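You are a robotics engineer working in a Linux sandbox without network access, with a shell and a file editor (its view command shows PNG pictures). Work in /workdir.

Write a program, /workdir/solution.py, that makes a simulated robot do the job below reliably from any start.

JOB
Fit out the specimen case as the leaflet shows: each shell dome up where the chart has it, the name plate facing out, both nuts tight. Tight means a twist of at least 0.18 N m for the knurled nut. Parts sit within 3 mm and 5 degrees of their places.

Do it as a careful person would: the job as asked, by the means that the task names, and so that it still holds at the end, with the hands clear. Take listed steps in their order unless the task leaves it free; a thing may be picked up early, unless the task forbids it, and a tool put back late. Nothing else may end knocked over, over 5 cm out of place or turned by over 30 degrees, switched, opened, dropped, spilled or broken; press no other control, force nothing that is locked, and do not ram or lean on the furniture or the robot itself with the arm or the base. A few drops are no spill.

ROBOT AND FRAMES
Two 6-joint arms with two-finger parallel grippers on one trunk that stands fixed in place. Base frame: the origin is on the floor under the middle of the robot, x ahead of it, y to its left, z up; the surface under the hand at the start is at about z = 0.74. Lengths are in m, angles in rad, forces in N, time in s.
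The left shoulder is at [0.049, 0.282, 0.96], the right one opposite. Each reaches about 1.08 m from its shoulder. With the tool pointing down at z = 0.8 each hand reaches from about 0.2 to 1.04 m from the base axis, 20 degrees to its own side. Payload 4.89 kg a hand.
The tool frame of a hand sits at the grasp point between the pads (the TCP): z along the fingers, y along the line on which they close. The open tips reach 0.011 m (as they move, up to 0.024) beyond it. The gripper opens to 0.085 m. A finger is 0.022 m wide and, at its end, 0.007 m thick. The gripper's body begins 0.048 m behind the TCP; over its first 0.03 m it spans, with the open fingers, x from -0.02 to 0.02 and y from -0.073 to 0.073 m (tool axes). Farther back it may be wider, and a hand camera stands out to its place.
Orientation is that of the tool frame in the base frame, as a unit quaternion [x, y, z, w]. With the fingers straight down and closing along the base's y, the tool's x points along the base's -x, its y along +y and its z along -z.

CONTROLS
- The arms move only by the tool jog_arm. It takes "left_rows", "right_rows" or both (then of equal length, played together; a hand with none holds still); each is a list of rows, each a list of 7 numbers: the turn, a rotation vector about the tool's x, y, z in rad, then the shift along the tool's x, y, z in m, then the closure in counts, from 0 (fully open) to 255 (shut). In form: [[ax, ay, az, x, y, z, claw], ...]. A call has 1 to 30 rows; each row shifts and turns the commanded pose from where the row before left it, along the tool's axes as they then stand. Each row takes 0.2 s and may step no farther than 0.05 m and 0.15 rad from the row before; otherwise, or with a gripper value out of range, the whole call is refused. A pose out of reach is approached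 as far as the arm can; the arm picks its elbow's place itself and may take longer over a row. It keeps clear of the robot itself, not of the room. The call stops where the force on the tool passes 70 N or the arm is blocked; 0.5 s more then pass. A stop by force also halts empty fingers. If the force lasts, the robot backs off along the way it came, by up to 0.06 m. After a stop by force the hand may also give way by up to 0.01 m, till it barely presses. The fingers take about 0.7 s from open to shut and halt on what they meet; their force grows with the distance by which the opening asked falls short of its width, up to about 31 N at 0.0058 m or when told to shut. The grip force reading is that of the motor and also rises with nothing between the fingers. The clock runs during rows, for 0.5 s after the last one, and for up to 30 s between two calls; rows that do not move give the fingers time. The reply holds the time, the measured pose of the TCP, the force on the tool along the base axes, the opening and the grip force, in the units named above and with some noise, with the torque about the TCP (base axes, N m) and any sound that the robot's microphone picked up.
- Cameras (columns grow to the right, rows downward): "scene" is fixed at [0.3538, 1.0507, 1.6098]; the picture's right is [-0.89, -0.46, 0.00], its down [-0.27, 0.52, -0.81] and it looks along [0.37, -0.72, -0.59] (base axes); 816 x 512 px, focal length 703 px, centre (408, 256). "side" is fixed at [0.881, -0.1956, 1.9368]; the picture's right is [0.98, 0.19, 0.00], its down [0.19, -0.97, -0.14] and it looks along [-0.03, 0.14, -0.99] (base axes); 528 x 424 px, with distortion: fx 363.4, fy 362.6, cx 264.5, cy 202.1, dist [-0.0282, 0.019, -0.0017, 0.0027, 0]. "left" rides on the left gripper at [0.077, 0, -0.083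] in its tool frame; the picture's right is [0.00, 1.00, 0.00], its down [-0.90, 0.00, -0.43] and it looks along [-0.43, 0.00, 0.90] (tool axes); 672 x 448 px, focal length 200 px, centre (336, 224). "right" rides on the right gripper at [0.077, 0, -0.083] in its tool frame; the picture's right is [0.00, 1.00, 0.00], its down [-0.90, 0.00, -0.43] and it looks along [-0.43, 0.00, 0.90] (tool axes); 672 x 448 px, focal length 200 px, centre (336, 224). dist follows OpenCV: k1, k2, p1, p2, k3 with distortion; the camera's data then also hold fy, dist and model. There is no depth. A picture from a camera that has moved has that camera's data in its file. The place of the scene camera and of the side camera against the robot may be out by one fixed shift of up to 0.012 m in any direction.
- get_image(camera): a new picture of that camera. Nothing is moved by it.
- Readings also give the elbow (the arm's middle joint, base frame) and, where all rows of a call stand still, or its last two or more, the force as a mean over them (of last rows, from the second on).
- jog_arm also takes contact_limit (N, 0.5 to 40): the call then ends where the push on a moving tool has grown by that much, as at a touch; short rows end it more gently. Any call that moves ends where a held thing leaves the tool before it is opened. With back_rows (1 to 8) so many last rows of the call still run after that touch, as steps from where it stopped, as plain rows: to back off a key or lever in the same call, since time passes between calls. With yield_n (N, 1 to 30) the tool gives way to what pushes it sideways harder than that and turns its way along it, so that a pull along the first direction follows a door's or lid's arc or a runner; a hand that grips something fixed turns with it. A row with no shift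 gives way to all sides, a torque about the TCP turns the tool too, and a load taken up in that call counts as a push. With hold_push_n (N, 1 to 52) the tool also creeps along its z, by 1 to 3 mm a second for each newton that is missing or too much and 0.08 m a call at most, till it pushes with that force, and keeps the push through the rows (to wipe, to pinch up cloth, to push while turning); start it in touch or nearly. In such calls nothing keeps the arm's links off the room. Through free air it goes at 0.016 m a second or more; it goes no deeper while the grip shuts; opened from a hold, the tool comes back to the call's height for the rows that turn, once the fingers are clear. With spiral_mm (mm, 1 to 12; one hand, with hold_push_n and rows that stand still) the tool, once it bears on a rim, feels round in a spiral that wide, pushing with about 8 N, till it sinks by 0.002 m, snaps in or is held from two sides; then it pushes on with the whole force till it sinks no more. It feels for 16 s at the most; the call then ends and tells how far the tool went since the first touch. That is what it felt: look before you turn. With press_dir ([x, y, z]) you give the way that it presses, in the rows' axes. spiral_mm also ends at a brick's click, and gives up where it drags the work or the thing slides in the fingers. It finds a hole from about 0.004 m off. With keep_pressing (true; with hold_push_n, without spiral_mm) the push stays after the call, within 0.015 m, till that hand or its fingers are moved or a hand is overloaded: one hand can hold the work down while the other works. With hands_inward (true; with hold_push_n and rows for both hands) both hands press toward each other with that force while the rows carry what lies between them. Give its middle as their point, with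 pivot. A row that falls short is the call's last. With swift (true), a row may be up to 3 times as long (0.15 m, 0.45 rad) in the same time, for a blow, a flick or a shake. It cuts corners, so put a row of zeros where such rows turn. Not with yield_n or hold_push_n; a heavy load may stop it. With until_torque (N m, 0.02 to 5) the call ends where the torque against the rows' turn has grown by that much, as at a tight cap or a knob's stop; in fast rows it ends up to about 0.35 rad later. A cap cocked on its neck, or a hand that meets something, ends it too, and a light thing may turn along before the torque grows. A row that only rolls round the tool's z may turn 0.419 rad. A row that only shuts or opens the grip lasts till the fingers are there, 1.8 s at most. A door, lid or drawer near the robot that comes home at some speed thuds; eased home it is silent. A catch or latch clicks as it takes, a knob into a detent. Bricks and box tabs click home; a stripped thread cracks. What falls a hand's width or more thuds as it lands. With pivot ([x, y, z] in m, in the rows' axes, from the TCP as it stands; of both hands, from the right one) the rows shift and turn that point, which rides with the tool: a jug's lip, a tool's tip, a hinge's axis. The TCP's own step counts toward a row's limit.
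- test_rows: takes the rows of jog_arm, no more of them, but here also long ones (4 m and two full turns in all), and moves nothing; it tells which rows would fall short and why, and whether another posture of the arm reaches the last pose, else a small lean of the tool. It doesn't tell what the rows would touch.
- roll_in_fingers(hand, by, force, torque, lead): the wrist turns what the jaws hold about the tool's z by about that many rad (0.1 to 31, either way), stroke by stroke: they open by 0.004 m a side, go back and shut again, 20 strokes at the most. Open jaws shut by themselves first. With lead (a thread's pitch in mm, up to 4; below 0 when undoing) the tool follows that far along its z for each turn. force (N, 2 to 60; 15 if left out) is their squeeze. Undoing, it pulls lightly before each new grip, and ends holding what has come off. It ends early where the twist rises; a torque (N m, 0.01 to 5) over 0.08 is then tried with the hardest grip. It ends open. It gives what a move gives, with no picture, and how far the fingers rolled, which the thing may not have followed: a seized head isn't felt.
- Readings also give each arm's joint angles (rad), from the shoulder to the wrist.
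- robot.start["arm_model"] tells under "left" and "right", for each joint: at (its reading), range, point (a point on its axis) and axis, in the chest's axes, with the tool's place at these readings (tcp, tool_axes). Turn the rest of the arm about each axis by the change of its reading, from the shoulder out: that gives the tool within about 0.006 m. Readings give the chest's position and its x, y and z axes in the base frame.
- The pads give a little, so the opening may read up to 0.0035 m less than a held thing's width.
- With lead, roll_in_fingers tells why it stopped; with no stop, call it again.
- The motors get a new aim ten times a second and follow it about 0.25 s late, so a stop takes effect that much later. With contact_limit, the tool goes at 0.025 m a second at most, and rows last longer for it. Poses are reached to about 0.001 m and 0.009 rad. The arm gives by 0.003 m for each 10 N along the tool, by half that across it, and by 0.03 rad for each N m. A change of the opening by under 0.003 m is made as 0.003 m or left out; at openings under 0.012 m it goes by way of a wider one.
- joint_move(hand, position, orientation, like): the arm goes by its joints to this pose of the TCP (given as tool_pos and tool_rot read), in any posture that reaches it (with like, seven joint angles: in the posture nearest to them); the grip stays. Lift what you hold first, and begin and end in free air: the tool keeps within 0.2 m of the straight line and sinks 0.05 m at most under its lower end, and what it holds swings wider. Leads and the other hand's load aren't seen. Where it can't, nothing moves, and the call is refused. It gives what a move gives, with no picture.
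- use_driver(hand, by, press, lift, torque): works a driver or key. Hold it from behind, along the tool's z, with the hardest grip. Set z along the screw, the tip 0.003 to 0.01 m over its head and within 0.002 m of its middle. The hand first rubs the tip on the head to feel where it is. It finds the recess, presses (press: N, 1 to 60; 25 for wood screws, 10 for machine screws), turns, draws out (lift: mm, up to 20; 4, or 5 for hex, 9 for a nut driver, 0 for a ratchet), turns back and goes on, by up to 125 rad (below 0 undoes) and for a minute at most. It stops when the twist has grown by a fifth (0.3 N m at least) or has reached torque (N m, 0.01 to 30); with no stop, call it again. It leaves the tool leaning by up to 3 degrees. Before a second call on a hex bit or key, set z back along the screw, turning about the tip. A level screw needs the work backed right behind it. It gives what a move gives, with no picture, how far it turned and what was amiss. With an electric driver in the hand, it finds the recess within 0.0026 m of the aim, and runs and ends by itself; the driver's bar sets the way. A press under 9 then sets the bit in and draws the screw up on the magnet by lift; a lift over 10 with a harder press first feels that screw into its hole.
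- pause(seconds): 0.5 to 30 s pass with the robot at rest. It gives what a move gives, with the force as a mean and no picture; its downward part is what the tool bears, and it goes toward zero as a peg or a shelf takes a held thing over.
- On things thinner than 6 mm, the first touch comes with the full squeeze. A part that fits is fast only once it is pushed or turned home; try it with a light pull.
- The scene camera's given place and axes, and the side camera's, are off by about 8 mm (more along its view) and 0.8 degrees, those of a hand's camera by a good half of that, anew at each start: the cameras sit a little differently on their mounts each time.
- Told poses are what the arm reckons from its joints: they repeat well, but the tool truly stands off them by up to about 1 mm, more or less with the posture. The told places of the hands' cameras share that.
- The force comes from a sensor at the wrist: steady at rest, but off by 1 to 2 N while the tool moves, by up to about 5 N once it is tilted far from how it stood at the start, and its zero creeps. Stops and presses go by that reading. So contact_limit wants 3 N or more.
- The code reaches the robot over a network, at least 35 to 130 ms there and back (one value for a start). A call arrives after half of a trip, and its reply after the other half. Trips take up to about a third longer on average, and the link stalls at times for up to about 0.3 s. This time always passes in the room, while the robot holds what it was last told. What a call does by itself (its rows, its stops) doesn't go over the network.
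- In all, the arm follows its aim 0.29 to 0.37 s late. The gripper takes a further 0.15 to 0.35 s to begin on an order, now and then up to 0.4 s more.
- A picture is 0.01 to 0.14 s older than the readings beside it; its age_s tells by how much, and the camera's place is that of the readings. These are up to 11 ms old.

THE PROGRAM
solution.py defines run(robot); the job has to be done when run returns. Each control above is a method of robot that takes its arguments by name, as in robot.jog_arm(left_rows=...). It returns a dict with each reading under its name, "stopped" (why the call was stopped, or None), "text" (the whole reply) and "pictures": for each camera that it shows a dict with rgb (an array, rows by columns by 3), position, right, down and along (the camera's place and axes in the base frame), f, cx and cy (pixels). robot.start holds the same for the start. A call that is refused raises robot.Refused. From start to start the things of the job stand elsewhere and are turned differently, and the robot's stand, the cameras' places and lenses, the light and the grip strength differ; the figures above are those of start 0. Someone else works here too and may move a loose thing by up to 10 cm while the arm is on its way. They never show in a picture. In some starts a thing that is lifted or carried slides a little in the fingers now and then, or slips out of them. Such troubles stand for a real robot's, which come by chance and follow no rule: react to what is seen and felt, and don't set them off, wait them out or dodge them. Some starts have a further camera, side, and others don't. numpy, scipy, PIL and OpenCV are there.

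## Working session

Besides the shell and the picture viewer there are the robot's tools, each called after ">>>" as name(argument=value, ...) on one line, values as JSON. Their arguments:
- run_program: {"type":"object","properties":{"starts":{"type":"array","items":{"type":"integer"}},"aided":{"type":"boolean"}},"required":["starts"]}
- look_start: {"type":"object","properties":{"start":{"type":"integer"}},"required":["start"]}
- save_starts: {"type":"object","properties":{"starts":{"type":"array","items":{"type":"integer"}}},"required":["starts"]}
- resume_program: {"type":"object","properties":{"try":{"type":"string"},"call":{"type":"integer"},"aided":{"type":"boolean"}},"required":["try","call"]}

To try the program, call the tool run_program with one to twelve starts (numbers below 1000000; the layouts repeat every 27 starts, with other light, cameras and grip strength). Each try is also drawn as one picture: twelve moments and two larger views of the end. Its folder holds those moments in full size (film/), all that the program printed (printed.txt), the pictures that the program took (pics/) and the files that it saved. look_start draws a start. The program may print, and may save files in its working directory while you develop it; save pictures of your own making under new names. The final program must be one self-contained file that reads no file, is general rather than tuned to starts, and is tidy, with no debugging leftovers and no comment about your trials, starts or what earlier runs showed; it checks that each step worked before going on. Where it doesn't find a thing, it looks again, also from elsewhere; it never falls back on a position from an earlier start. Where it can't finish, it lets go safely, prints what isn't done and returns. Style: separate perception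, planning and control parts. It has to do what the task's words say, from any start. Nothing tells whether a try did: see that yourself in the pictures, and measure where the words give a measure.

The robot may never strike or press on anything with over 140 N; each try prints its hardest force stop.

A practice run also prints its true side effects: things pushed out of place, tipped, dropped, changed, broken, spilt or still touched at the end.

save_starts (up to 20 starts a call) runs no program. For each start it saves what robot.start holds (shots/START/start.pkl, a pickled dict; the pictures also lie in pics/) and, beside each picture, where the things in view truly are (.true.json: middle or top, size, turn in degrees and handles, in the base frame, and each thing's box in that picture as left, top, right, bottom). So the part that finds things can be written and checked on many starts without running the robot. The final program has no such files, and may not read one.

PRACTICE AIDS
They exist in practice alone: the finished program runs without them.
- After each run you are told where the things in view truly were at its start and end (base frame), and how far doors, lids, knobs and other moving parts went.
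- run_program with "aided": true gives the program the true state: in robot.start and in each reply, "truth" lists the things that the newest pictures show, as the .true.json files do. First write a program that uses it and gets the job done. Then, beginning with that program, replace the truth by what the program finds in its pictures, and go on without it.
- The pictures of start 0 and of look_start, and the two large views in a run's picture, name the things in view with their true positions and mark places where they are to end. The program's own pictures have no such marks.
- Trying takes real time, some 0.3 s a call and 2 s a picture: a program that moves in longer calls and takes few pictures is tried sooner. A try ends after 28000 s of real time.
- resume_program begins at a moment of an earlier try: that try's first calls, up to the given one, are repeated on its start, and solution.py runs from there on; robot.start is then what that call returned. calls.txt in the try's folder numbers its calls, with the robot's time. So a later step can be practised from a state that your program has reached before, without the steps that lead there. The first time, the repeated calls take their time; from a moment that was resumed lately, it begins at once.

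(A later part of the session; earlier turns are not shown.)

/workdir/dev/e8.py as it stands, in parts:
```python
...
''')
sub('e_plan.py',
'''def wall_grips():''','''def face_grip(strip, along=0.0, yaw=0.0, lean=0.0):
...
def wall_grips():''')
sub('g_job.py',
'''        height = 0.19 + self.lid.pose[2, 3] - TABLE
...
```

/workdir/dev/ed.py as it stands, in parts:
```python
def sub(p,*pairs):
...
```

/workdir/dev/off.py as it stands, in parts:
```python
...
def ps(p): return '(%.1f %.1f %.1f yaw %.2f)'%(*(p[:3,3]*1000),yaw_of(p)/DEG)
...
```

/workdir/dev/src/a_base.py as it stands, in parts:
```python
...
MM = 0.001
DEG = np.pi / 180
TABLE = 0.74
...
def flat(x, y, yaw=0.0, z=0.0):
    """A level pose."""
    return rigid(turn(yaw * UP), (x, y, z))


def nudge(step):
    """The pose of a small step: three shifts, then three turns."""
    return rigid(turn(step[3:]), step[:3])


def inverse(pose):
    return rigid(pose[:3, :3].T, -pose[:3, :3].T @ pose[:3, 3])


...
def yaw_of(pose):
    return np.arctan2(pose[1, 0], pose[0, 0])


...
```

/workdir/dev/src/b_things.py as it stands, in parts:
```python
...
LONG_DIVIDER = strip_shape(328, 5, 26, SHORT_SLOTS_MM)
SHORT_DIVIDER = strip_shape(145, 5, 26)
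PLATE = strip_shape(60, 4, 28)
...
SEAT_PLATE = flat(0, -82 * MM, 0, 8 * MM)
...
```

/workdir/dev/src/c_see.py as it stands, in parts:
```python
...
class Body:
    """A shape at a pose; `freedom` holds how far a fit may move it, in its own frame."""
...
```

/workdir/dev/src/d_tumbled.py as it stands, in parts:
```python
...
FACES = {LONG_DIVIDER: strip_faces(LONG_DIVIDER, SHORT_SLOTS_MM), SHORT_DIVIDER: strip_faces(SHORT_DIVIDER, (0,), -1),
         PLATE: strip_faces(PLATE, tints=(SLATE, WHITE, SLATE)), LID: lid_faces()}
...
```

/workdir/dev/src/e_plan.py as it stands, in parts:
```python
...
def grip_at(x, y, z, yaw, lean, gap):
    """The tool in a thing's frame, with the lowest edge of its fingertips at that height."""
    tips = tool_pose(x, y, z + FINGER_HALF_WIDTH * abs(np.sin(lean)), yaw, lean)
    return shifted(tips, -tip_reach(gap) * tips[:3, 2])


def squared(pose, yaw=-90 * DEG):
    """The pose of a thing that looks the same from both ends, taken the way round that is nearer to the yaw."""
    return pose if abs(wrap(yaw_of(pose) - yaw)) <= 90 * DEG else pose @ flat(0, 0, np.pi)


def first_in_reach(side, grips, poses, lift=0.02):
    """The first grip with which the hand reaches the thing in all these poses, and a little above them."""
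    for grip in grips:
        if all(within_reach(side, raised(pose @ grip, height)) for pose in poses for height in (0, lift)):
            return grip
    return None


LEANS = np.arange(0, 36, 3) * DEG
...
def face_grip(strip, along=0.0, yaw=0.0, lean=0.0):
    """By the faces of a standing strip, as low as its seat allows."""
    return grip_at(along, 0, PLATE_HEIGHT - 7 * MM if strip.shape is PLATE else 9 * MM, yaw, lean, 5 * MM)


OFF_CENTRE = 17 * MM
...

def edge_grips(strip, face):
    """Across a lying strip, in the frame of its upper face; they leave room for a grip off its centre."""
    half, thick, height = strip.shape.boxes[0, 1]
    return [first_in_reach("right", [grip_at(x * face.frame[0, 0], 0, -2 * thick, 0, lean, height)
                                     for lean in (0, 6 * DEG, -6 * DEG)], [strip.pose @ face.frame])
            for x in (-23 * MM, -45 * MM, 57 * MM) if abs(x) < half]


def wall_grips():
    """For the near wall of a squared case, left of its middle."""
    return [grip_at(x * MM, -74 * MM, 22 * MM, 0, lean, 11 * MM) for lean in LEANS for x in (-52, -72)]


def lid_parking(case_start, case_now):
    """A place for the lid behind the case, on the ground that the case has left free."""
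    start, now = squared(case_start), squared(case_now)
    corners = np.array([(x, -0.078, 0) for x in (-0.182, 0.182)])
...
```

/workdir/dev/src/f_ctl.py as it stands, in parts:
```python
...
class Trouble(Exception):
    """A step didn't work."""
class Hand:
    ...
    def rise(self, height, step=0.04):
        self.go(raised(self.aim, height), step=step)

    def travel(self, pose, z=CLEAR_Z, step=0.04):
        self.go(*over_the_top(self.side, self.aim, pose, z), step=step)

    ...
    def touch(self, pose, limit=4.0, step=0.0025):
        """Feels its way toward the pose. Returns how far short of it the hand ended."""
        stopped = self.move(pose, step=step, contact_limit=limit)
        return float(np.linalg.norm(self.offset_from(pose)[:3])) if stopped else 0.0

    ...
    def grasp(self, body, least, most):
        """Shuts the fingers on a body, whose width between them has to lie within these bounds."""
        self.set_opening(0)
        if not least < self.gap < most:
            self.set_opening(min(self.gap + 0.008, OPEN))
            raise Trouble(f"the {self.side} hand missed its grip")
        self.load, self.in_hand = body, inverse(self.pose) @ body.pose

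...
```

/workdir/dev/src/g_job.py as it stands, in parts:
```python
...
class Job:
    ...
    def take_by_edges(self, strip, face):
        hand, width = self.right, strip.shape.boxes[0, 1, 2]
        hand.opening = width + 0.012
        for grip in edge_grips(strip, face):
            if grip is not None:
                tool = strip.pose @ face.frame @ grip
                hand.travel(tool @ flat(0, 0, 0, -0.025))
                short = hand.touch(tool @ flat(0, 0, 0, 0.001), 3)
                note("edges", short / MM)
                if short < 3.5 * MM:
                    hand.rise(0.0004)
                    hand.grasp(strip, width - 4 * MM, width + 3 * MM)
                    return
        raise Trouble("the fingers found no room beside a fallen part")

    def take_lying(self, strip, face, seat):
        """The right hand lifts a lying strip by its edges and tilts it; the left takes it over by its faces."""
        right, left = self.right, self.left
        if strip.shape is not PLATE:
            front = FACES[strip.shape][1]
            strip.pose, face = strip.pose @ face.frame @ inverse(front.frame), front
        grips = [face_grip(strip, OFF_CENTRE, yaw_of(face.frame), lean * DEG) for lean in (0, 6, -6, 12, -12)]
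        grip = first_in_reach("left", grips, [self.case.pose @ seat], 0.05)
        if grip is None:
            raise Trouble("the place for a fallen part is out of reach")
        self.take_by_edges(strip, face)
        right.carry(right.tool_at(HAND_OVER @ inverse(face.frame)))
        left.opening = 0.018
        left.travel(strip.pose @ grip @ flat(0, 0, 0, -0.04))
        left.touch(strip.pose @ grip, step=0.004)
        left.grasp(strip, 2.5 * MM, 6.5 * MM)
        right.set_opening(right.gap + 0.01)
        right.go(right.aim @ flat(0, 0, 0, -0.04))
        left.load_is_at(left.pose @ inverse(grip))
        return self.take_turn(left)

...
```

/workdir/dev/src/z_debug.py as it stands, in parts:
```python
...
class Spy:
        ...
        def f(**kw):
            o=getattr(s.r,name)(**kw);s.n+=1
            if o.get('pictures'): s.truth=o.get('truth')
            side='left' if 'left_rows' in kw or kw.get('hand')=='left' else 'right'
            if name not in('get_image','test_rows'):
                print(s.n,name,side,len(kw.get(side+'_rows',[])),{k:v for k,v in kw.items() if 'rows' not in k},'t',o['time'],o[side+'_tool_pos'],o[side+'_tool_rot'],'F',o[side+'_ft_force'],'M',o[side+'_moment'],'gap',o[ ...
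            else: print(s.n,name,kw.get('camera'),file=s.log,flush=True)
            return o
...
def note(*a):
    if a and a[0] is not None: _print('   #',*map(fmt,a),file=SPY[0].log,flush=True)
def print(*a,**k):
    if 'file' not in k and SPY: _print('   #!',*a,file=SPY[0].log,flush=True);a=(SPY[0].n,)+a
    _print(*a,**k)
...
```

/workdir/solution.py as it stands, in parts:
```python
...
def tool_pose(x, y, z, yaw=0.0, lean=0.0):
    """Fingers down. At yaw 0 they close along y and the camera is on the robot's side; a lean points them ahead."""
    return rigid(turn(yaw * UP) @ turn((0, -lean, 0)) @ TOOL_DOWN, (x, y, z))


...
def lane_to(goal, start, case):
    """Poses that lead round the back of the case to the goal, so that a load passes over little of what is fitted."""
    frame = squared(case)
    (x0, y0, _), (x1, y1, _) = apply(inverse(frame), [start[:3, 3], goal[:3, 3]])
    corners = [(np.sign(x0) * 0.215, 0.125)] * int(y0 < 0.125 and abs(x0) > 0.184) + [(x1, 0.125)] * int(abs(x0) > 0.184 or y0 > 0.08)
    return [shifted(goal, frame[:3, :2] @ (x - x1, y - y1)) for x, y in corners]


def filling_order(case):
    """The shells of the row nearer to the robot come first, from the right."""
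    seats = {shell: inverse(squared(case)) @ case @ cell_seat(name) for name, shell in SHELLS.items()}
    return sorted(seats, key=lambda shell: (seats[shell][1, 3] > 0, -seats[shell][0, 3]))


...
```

```bash
cd /workdir/dev; cat ed.py; cat build.py; cat src/z_debug.py; cat check.py
```

```text
def sub(p,*pairs):
    p='/workdir/dev/src/'+p;s=open(p).read()
    for a,b in zip(pairs[::2],pairs[1::2]):
        if isinstance(a,tuple):
            i=s.index(a[0]);j=s.index(a[1],i) if a[1] else len(s);s=s[:i]+b+s[j:]
        else:
            assert s.count(a)==1,(p,a,s.count(a));s=s.replace(a,b)
    open(p,'w').write(s)
# python3 build.py stage1,stage2 [state.pkl]   |  python3 build.py final
import sys,glob,pickle,base64
src=''.join(open(f).read() for f in sorted(glob.glob('/workdir/dev/src/[a-y]_*.py')))
if sys.argv[1]=='final': src=''.join(l for l in src.splitlines(True) if not l.lstrip().startswith('note(')).rstrip()+'\n'
else:
    st,n=None,0
    if len(sys.argv)>2:
        n,d=pickle.load(open(sys.argv[2],'rb'));n=int(sys.argv[3]) if len(sys.argv)>3 else n;st=base64.b64encode(pickle.dumps(d)).decode();print('resume at call',n)
    stages=[open(s[1:]).read() if s[0]=='@' else s for s in sys.argv[1].split(',')]
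    src+=f"STAGES={stages!r}\nSTATE={st!r}\nCALL0={n}\n"+open('/workdir/dev/src/z_debug.py').read()
open('/workdir/solution.py','w').write(src);compile(src,'s','exec')
import pickle,os,traceback
def ps(p): return '(%.1f %.1f %.1f yaw %.2f)'%(*(p[:3,3]*1000),yaw_of(p)/DEG)
def ms(c):
    d=inverse(CAMERA_MOUNT)@c.mount;return np.round(np.r_[d[:3,3],turn_vector(d[:3,:3])]*1000,1)
class Spy:
    def __init__(s,r): s.r=r;s.start=r.start;s.Refused=r.Refused;s.n=CALL0;s.truth=None;s.log=open('log.txt','w')
    def __getattr__(s,name):
        def f(**kw):
            o=getattr(s.r,name)(**kw);s.n+=1
            if o.get('pictures'): s.truth=o.get('truth')
            side='left' if 'left_rows' in kw or kw.get('hand')=='left' else 'right'
            if name not in('get_image','test_rows'):
                print(s.n,name,side,len(kw.get(side+'_rows',[])),{k:v for k,v in kw.items() if 'rows' not in k},'t',o['time'],o[side+'_tool_pos'],o[side+'_tool_rot'],'F',o[side+'_ft_force'],'M',o[side+'_moment'],'gap',o[side+'_finger_gap'],o[side+'_finger_force'],o['stopped'],'|',' '.join(l for l in o['text'].split('\n') if not l.startswith(('left_','right_','chest','time'))),file=s.log,flush=True)
            else: print(s.n,name,kw.get('camera'),file=s.log,flush=True)
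            return o
        return f
_print=print
def fmt(x):
    if isinstance(x,(float,np.floating)): return '%.2f'%x
    if isinstance(x,np.ndarray): return str(np.round(x,2))
    return str(x)
def note(*a):
    if a and a[0] is not None: _print('   #',*map(fmt,a),file=SPY[0].log,flush=True)
def print(*a,**k):
    if 'file' not in k and SPY: _print('   #!',*a,file=SPY[0].log,flush=True);a=(SPY[0].n,)+a
    _print(*a,**k)
SPY=[]
_look=Hand.look
def _look2(self):
    v=_look(self);v.n=SPY[0].n
    pickle.dump(dict(rgb=v.rgb.astype(np.uint8),tool=v.tool,mount=v.camera.mount,gap=self.gap,side=self.side,truth=SPY[0].truth),open('v%04d.pkl'%v.n,'wb'));return v
Hand.look=_look2
def dump(job):
    bodies=[]
    def d(o):
        if isinstance(o,Body):
            if not any(o is b for b in bodies): bodies.append(o)
            return ('Body',([k for k,v in globals().items() if v is o.shape]+[o.shape.boxes])[0],o.pose,o.freedom,[o is b for b in bodies].index(True))
        if isinstance(o,Hand): return ('Hand',o.aim,o.opening,o.camera.mount)
        if isinstance(o,list): return ('list',[d(x) for x in o])
        if isinstance(o,dict): return ('dict',{getattr(k,'name',k):d(x) for k,x in o.items()})
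        if isinstance(o,Piece): return ('piece',o.name)
        if isinstance(o,set): return ('raw',set())
        return ('raw',o)
    return {k:d(v) for k,v in vars(job).items()}
BODIES={}
def undump(d,old=None):
    P={**SHELLS,**{n.name:n for n in NUTS}}
    if d[0]=='Body': return BODIES.setdefault(d[4],Body(globals()[d[1]] if isinstance(d[1],str) else Shape(np.zeros((0,3)),np.zeros((0,3)),d[1]),d[2],d[3]))
    if d[0]=='Hand': old.aim,old.opening,old.camera.mount=d[1:];return old
    if d[0]=='list': return [undump(x) for x in d[1]]
    if d[0]=='dict': return {P.get(k,k):undump(x) for k,x in d[1].items()}
    if d[0]=='piece': return P[d[1]]
    return d[1]
def _cp(job,name):
    pickle.dump((SPY[0].n,dump(job)),open('state_%s.pkl'%name.replace(' ','_'),'wb'));note('DONE',name)
Job.checkpoint=_cp
def _true(job,piece,pose):
    for t in SPY[0].truth or []:
        if t['name']==piece.name:
            P=flat(*t['centre'][:2],t['yaw']*DEG,t['foot_top_z'][0]);return 'TRUE '+ps(inverse(job.case.pose)@P)+' tilt %s'%t['tilt']
    return ''
Job.true=_true
def final(job,name='final'):
    import json
    o=SPY[0].get_image(camera='scene');json.dump(o.get('truth'),open(name+'.json','w'))
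def run(robot):
    SPY.clear();BODIES.clear();SPY.append(Spy(robot));job=Job(SPY[0])
    if STATE:
        import base64
        for k,d in pickle.loads(base64.b64decode(STATE)).items(): setattr(job,k,undump(d,getattr(job,k,None)))
    try:
        for st in STAGES:
            if '\n' in st: exec(st,dict(globals(),job=job,self=job,R=job.right,L=job.left));continue
            first,last=st.replace('_',' ').split(':');on=not first;stop=False
            for stage,steps in job.stages().items():
                if 'shells' in stage and job.case is None: continue
                todo=[]
                for s in steps():
                    on=on or s[0]==first
                    if on and not stop: todo.append(s)
                    stop=stop or s[0]==last
                undone=job.finish(todo)
                if undone:
                    print('FAILED',undone)
                    if stage[:4] in('find','brin','cali') or stage=='the lid': break
                if stage=='checking the shells' and todo: job.park(job.left);final(job,'open')
                if stop: break
        for h in (job.left,job.right): job.park(h)
        final(job)
    except Exception: print(traceback.format_exc()[-700:])
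# python3 check.py 027  -> errors of the parts against their seats, from the logged truth
from off import *
for run in sorted(glob.glob(f'/workdir/runs/{sys.argv[1]}*')):
    for which in sys.argv[2:] or ['final']:
        try: T=json.load(open(run+f'/{which}.json'))
        except Exception: print(run[-9:],'none');continue
        if not T: continue
        P=lambda t: flat(*t['centre'][:2],t['yaw']*DEG,t['foot_top_z'][0])
        c=[t for t in T if t['name']=='specimen case'][0];C=P(c)@flat(0,3*MM)
        sh=[np.array(t['centre'][:2]) for t in T if t['name']=='short divider']
        sh=[p for p in sh if np.hypot(*(p-C[:2,3]))<.11]
        if len(sh)==4:
            u=C[:2,0];sh.sort(key=lambda p:p@u);d=(sh[3]-sh[0])*3+(sh[2]-sh[1]);C=flat(*(np.mean(sh,0)+C[:2,3])/2,np.arctan2(d[1],d[0])*.5+.5*(yaw_of(C) if abs(yaw_of(C))<3 else 0),TABLE)
        out=[]
        for t in T:
            o=inverse(C)@P(t)
            if t['name'] in SHELLS:
                o=inverse(cell_seat(t['name']))@o;e=np.hypot(*o[:2,3])/MM;y=wrap(yaw_of(o),np.pi)/DEG
                out.append('%s %.1f'%(t['name'].split()[1][:4]+('T' if 'turban' in t['name'] else ''),e)+('/%d'%round(y) if SHELLS[t['name']].oblong else '')+('!' if e>3 or SHELLS[t['name']].oblong and abs(y)>5 else '')+(' tilt%s'%t['tilt'] if t['tilt'] else ''))
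            elif t['name']!='specimen case':
                seats={'long divider':[SEAT_LONG],'short divider':SEAT_SHORTS,'name plate':[SEAT_PLATE]}[t['name']]
                e=min(np.linalg.norm((inverse(s)@o)[:3,3]) for s in seats)/MM
                if e>2 or t['tilt']: out.append('%s %.1f tilt %s!'%(t['name'],e,t['tilt']))
        print(run.split('_')[-1][5:],' '.join(out))
```

```bash
cd /workdir/dev; cp -r src src_031; python3 - <<'E'
from ed import sub
sub('e_plan.py',('def edge_grips','def wall_grips'),'''def edge_grips(strip, face):
    """Across a lying strip, with room left for a grip off its centre: the tool, and the strip once it is squeezed."""
    half, thick, height = strip.shape.boxes[0, 1]
    pose = strip.pose @ face.frame
    deviations = sorted(product((0, 9, -9, 18, -18), repeat=3), key=lambda angles: np.abs(angles) @ (2, 1, 2))
    for x in (-23 * MM, -45 * MM, 57 * MM)[:1 if strip.shape is PLATE else 3]:
        middle = flat(x * face.frame[0, 0], 0, 0, -thick)
        for sway, lean, twist in np.array(deviations) * DEG:
            settled = pose @ middle @ nudge((0, 0, 0, sway - pose[2, 1] / 2, 0, twist))
            grip = first_in_reach("right", [grip_at(0, 0, -thick, 0, lean, height)], [settled], 0.03)
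            if grip is not None:
                yield settled @ grip, settled @ inverse(face.frame @ middle)
                break


''')
sub('g_job.py',('        for grip in edge_grips(strip, face):','        raise Trouble("the fingers found no room beside'),'''        for tool, settled in edge_grips(strip, face):
            hand.travel(tool @ flat(0, 0, 0, -0.025))
            short = hand.touch(tool @ flat(0, 0, 0, 0.001), 3)
            note("edges", short / MM)
            if short < 4 * MM:
                hand.rise(0.0004)
                strip.pose = settled
                hand.grasp(strip, width - 4 * MM, width + 3 * MM)
                return
''','''        grips = [face_grip(strip, OFF_CENTRE, yaw_of(face.frame), lean * DEG) for lean in (0, 6, -6, 12, -12)]
''','''        grips = [face_grip(strip, OFF_CENTRE + 0.02 * lean, yaw_of(face.frame), lean) for lean in LEANS]
''')
E
grep -n "def face_grip" -A4 src/e_plan.py; python3 - <<'E'
import sys;sys.path.insert(0,'/workdir/dev')
from off import *
for s in (LONG_DIVIDER,SHORT_DIVIDER,PLATE): print([round(yaw_of(f.frame)/DEG) for f in FACES[s]])
print(ps(SEAT_PLATE))
for cx in (.7,.72,.75):
  for cy in(-.16,-.1,0,.06):
    case=flat(cx,cy,-90*DEG,TABLE);out=[]
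    for fl in (0,np.pi):
      for sh,seat,faces in ((SHORT_DIVIDER,squared(case@flat(.0975,0,90*DEG,.008),0),(1,)),(PLATE,case@flat(0,0,fl)@SEAT_PLATE,(1,2))):
        for k in faces:
            st=Body(sh,np.eye(4));f=FACES[sh][k]
            ok=[round(l/DEG) for l in LEANS if first_in_reach('left',[face_grip(st,OFF_CENTRE+.02*l,yaw_of(f.frame),l)],[seat],.05) is not None]
            out.append(ok[:1])
    print(cx,cy,out)
E
```

```text
84:def face_grip(strip, along=0.0, yaw=0.0, lean=0.0):
85-    """By the faces of a standing strip, as low as its seat allows."""
86-    return grip_at(along, 0, PLATE_HEIGHT - 7 * MM if strip.shape is PLATE else 9 * MM, yaw, lean, 5 * MM)
87-
88-
[0, 0, 180]
[0, 0, 180]
[0, 0, 180]
(0.0 -82.0 8.0 yaw 0.00)
0.7 -0.16 [[12], [0], [0], [12], [], [3]]
0.7 -0.1 [[0], [0], [0], [0], [0], [0]]
0.7 0 [[0], [0], [0], [0], [0], [0]]
0.7 0.06 [[0], [0], [0], [0], [0], [0]]
0.72 -0.16 [[18], [0], [0], [18], [], [9]]
0.72 -0.1 [[3], [0], [0], [3], [0], [0]]
0.72 0 [[0], [0], [0], [0], [0], [0]]
0.72 0.06 [[0], [0], [0], [0], [0], [0]]
0.75 -0.16 [[24], [0], [0], [24], [], [18]]
0.75 -0.1 [[9], [0], [0], [9], [], [6]]
0.75 0 [[0], [0], [0], [0], [0], [0]]
0.75 0.06 [[0], [0], [0], [0], [0], [0]]
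```

```bash
cd /workdir/dev; python3 - <<'E'
import sys;sys.path.insert(0,'/workdir/dev')
from off import *
case=flat(.72,-.05,-88*DEG,TABLE)
print([s.name for s in filling_order(case)])
print([s.name for s in filling_order(case@flat(0,0,np.pi))])
goal=tool_pose(.69,-.18,.82);
for st in (tool_pose(.7,.3,.76),tool_pose(.9,.3,.76),tool_pose(.75,-.02,.77),tool_pose(.87,0,.77)):
    print([ps(p) for p in lane_to(goal,st,case)])
E
python3 -m pyflakes ../solution.py 2>&1 | head -3; python3 build.py :
```

```text
['wedge clam', 'cushion star', 'violet snail', 'turban snail', 'spotted cowrie', 'sea urchin', 'ribbed cockle', 'rock mussel', 'young paua', 'fan scallop']
['fan scallop', 'young paua', 'rock mussel', 'ribbed cockle', 'sea urchin', 'spotted cowrie', 'turban snail', 'violet snail', 'cushion star', 'wedge clam']
['(837.4 169.2 820.0 yaw 180.00)', '(849.4 -174.4 820.0 yaw 180.00)']
['(849.4 -174.4 820.0 yaw 180.00)']
[]
['(849.4 -174.4 820.0 yaw 180.00)']
python3.13: No module named pyflakes
```

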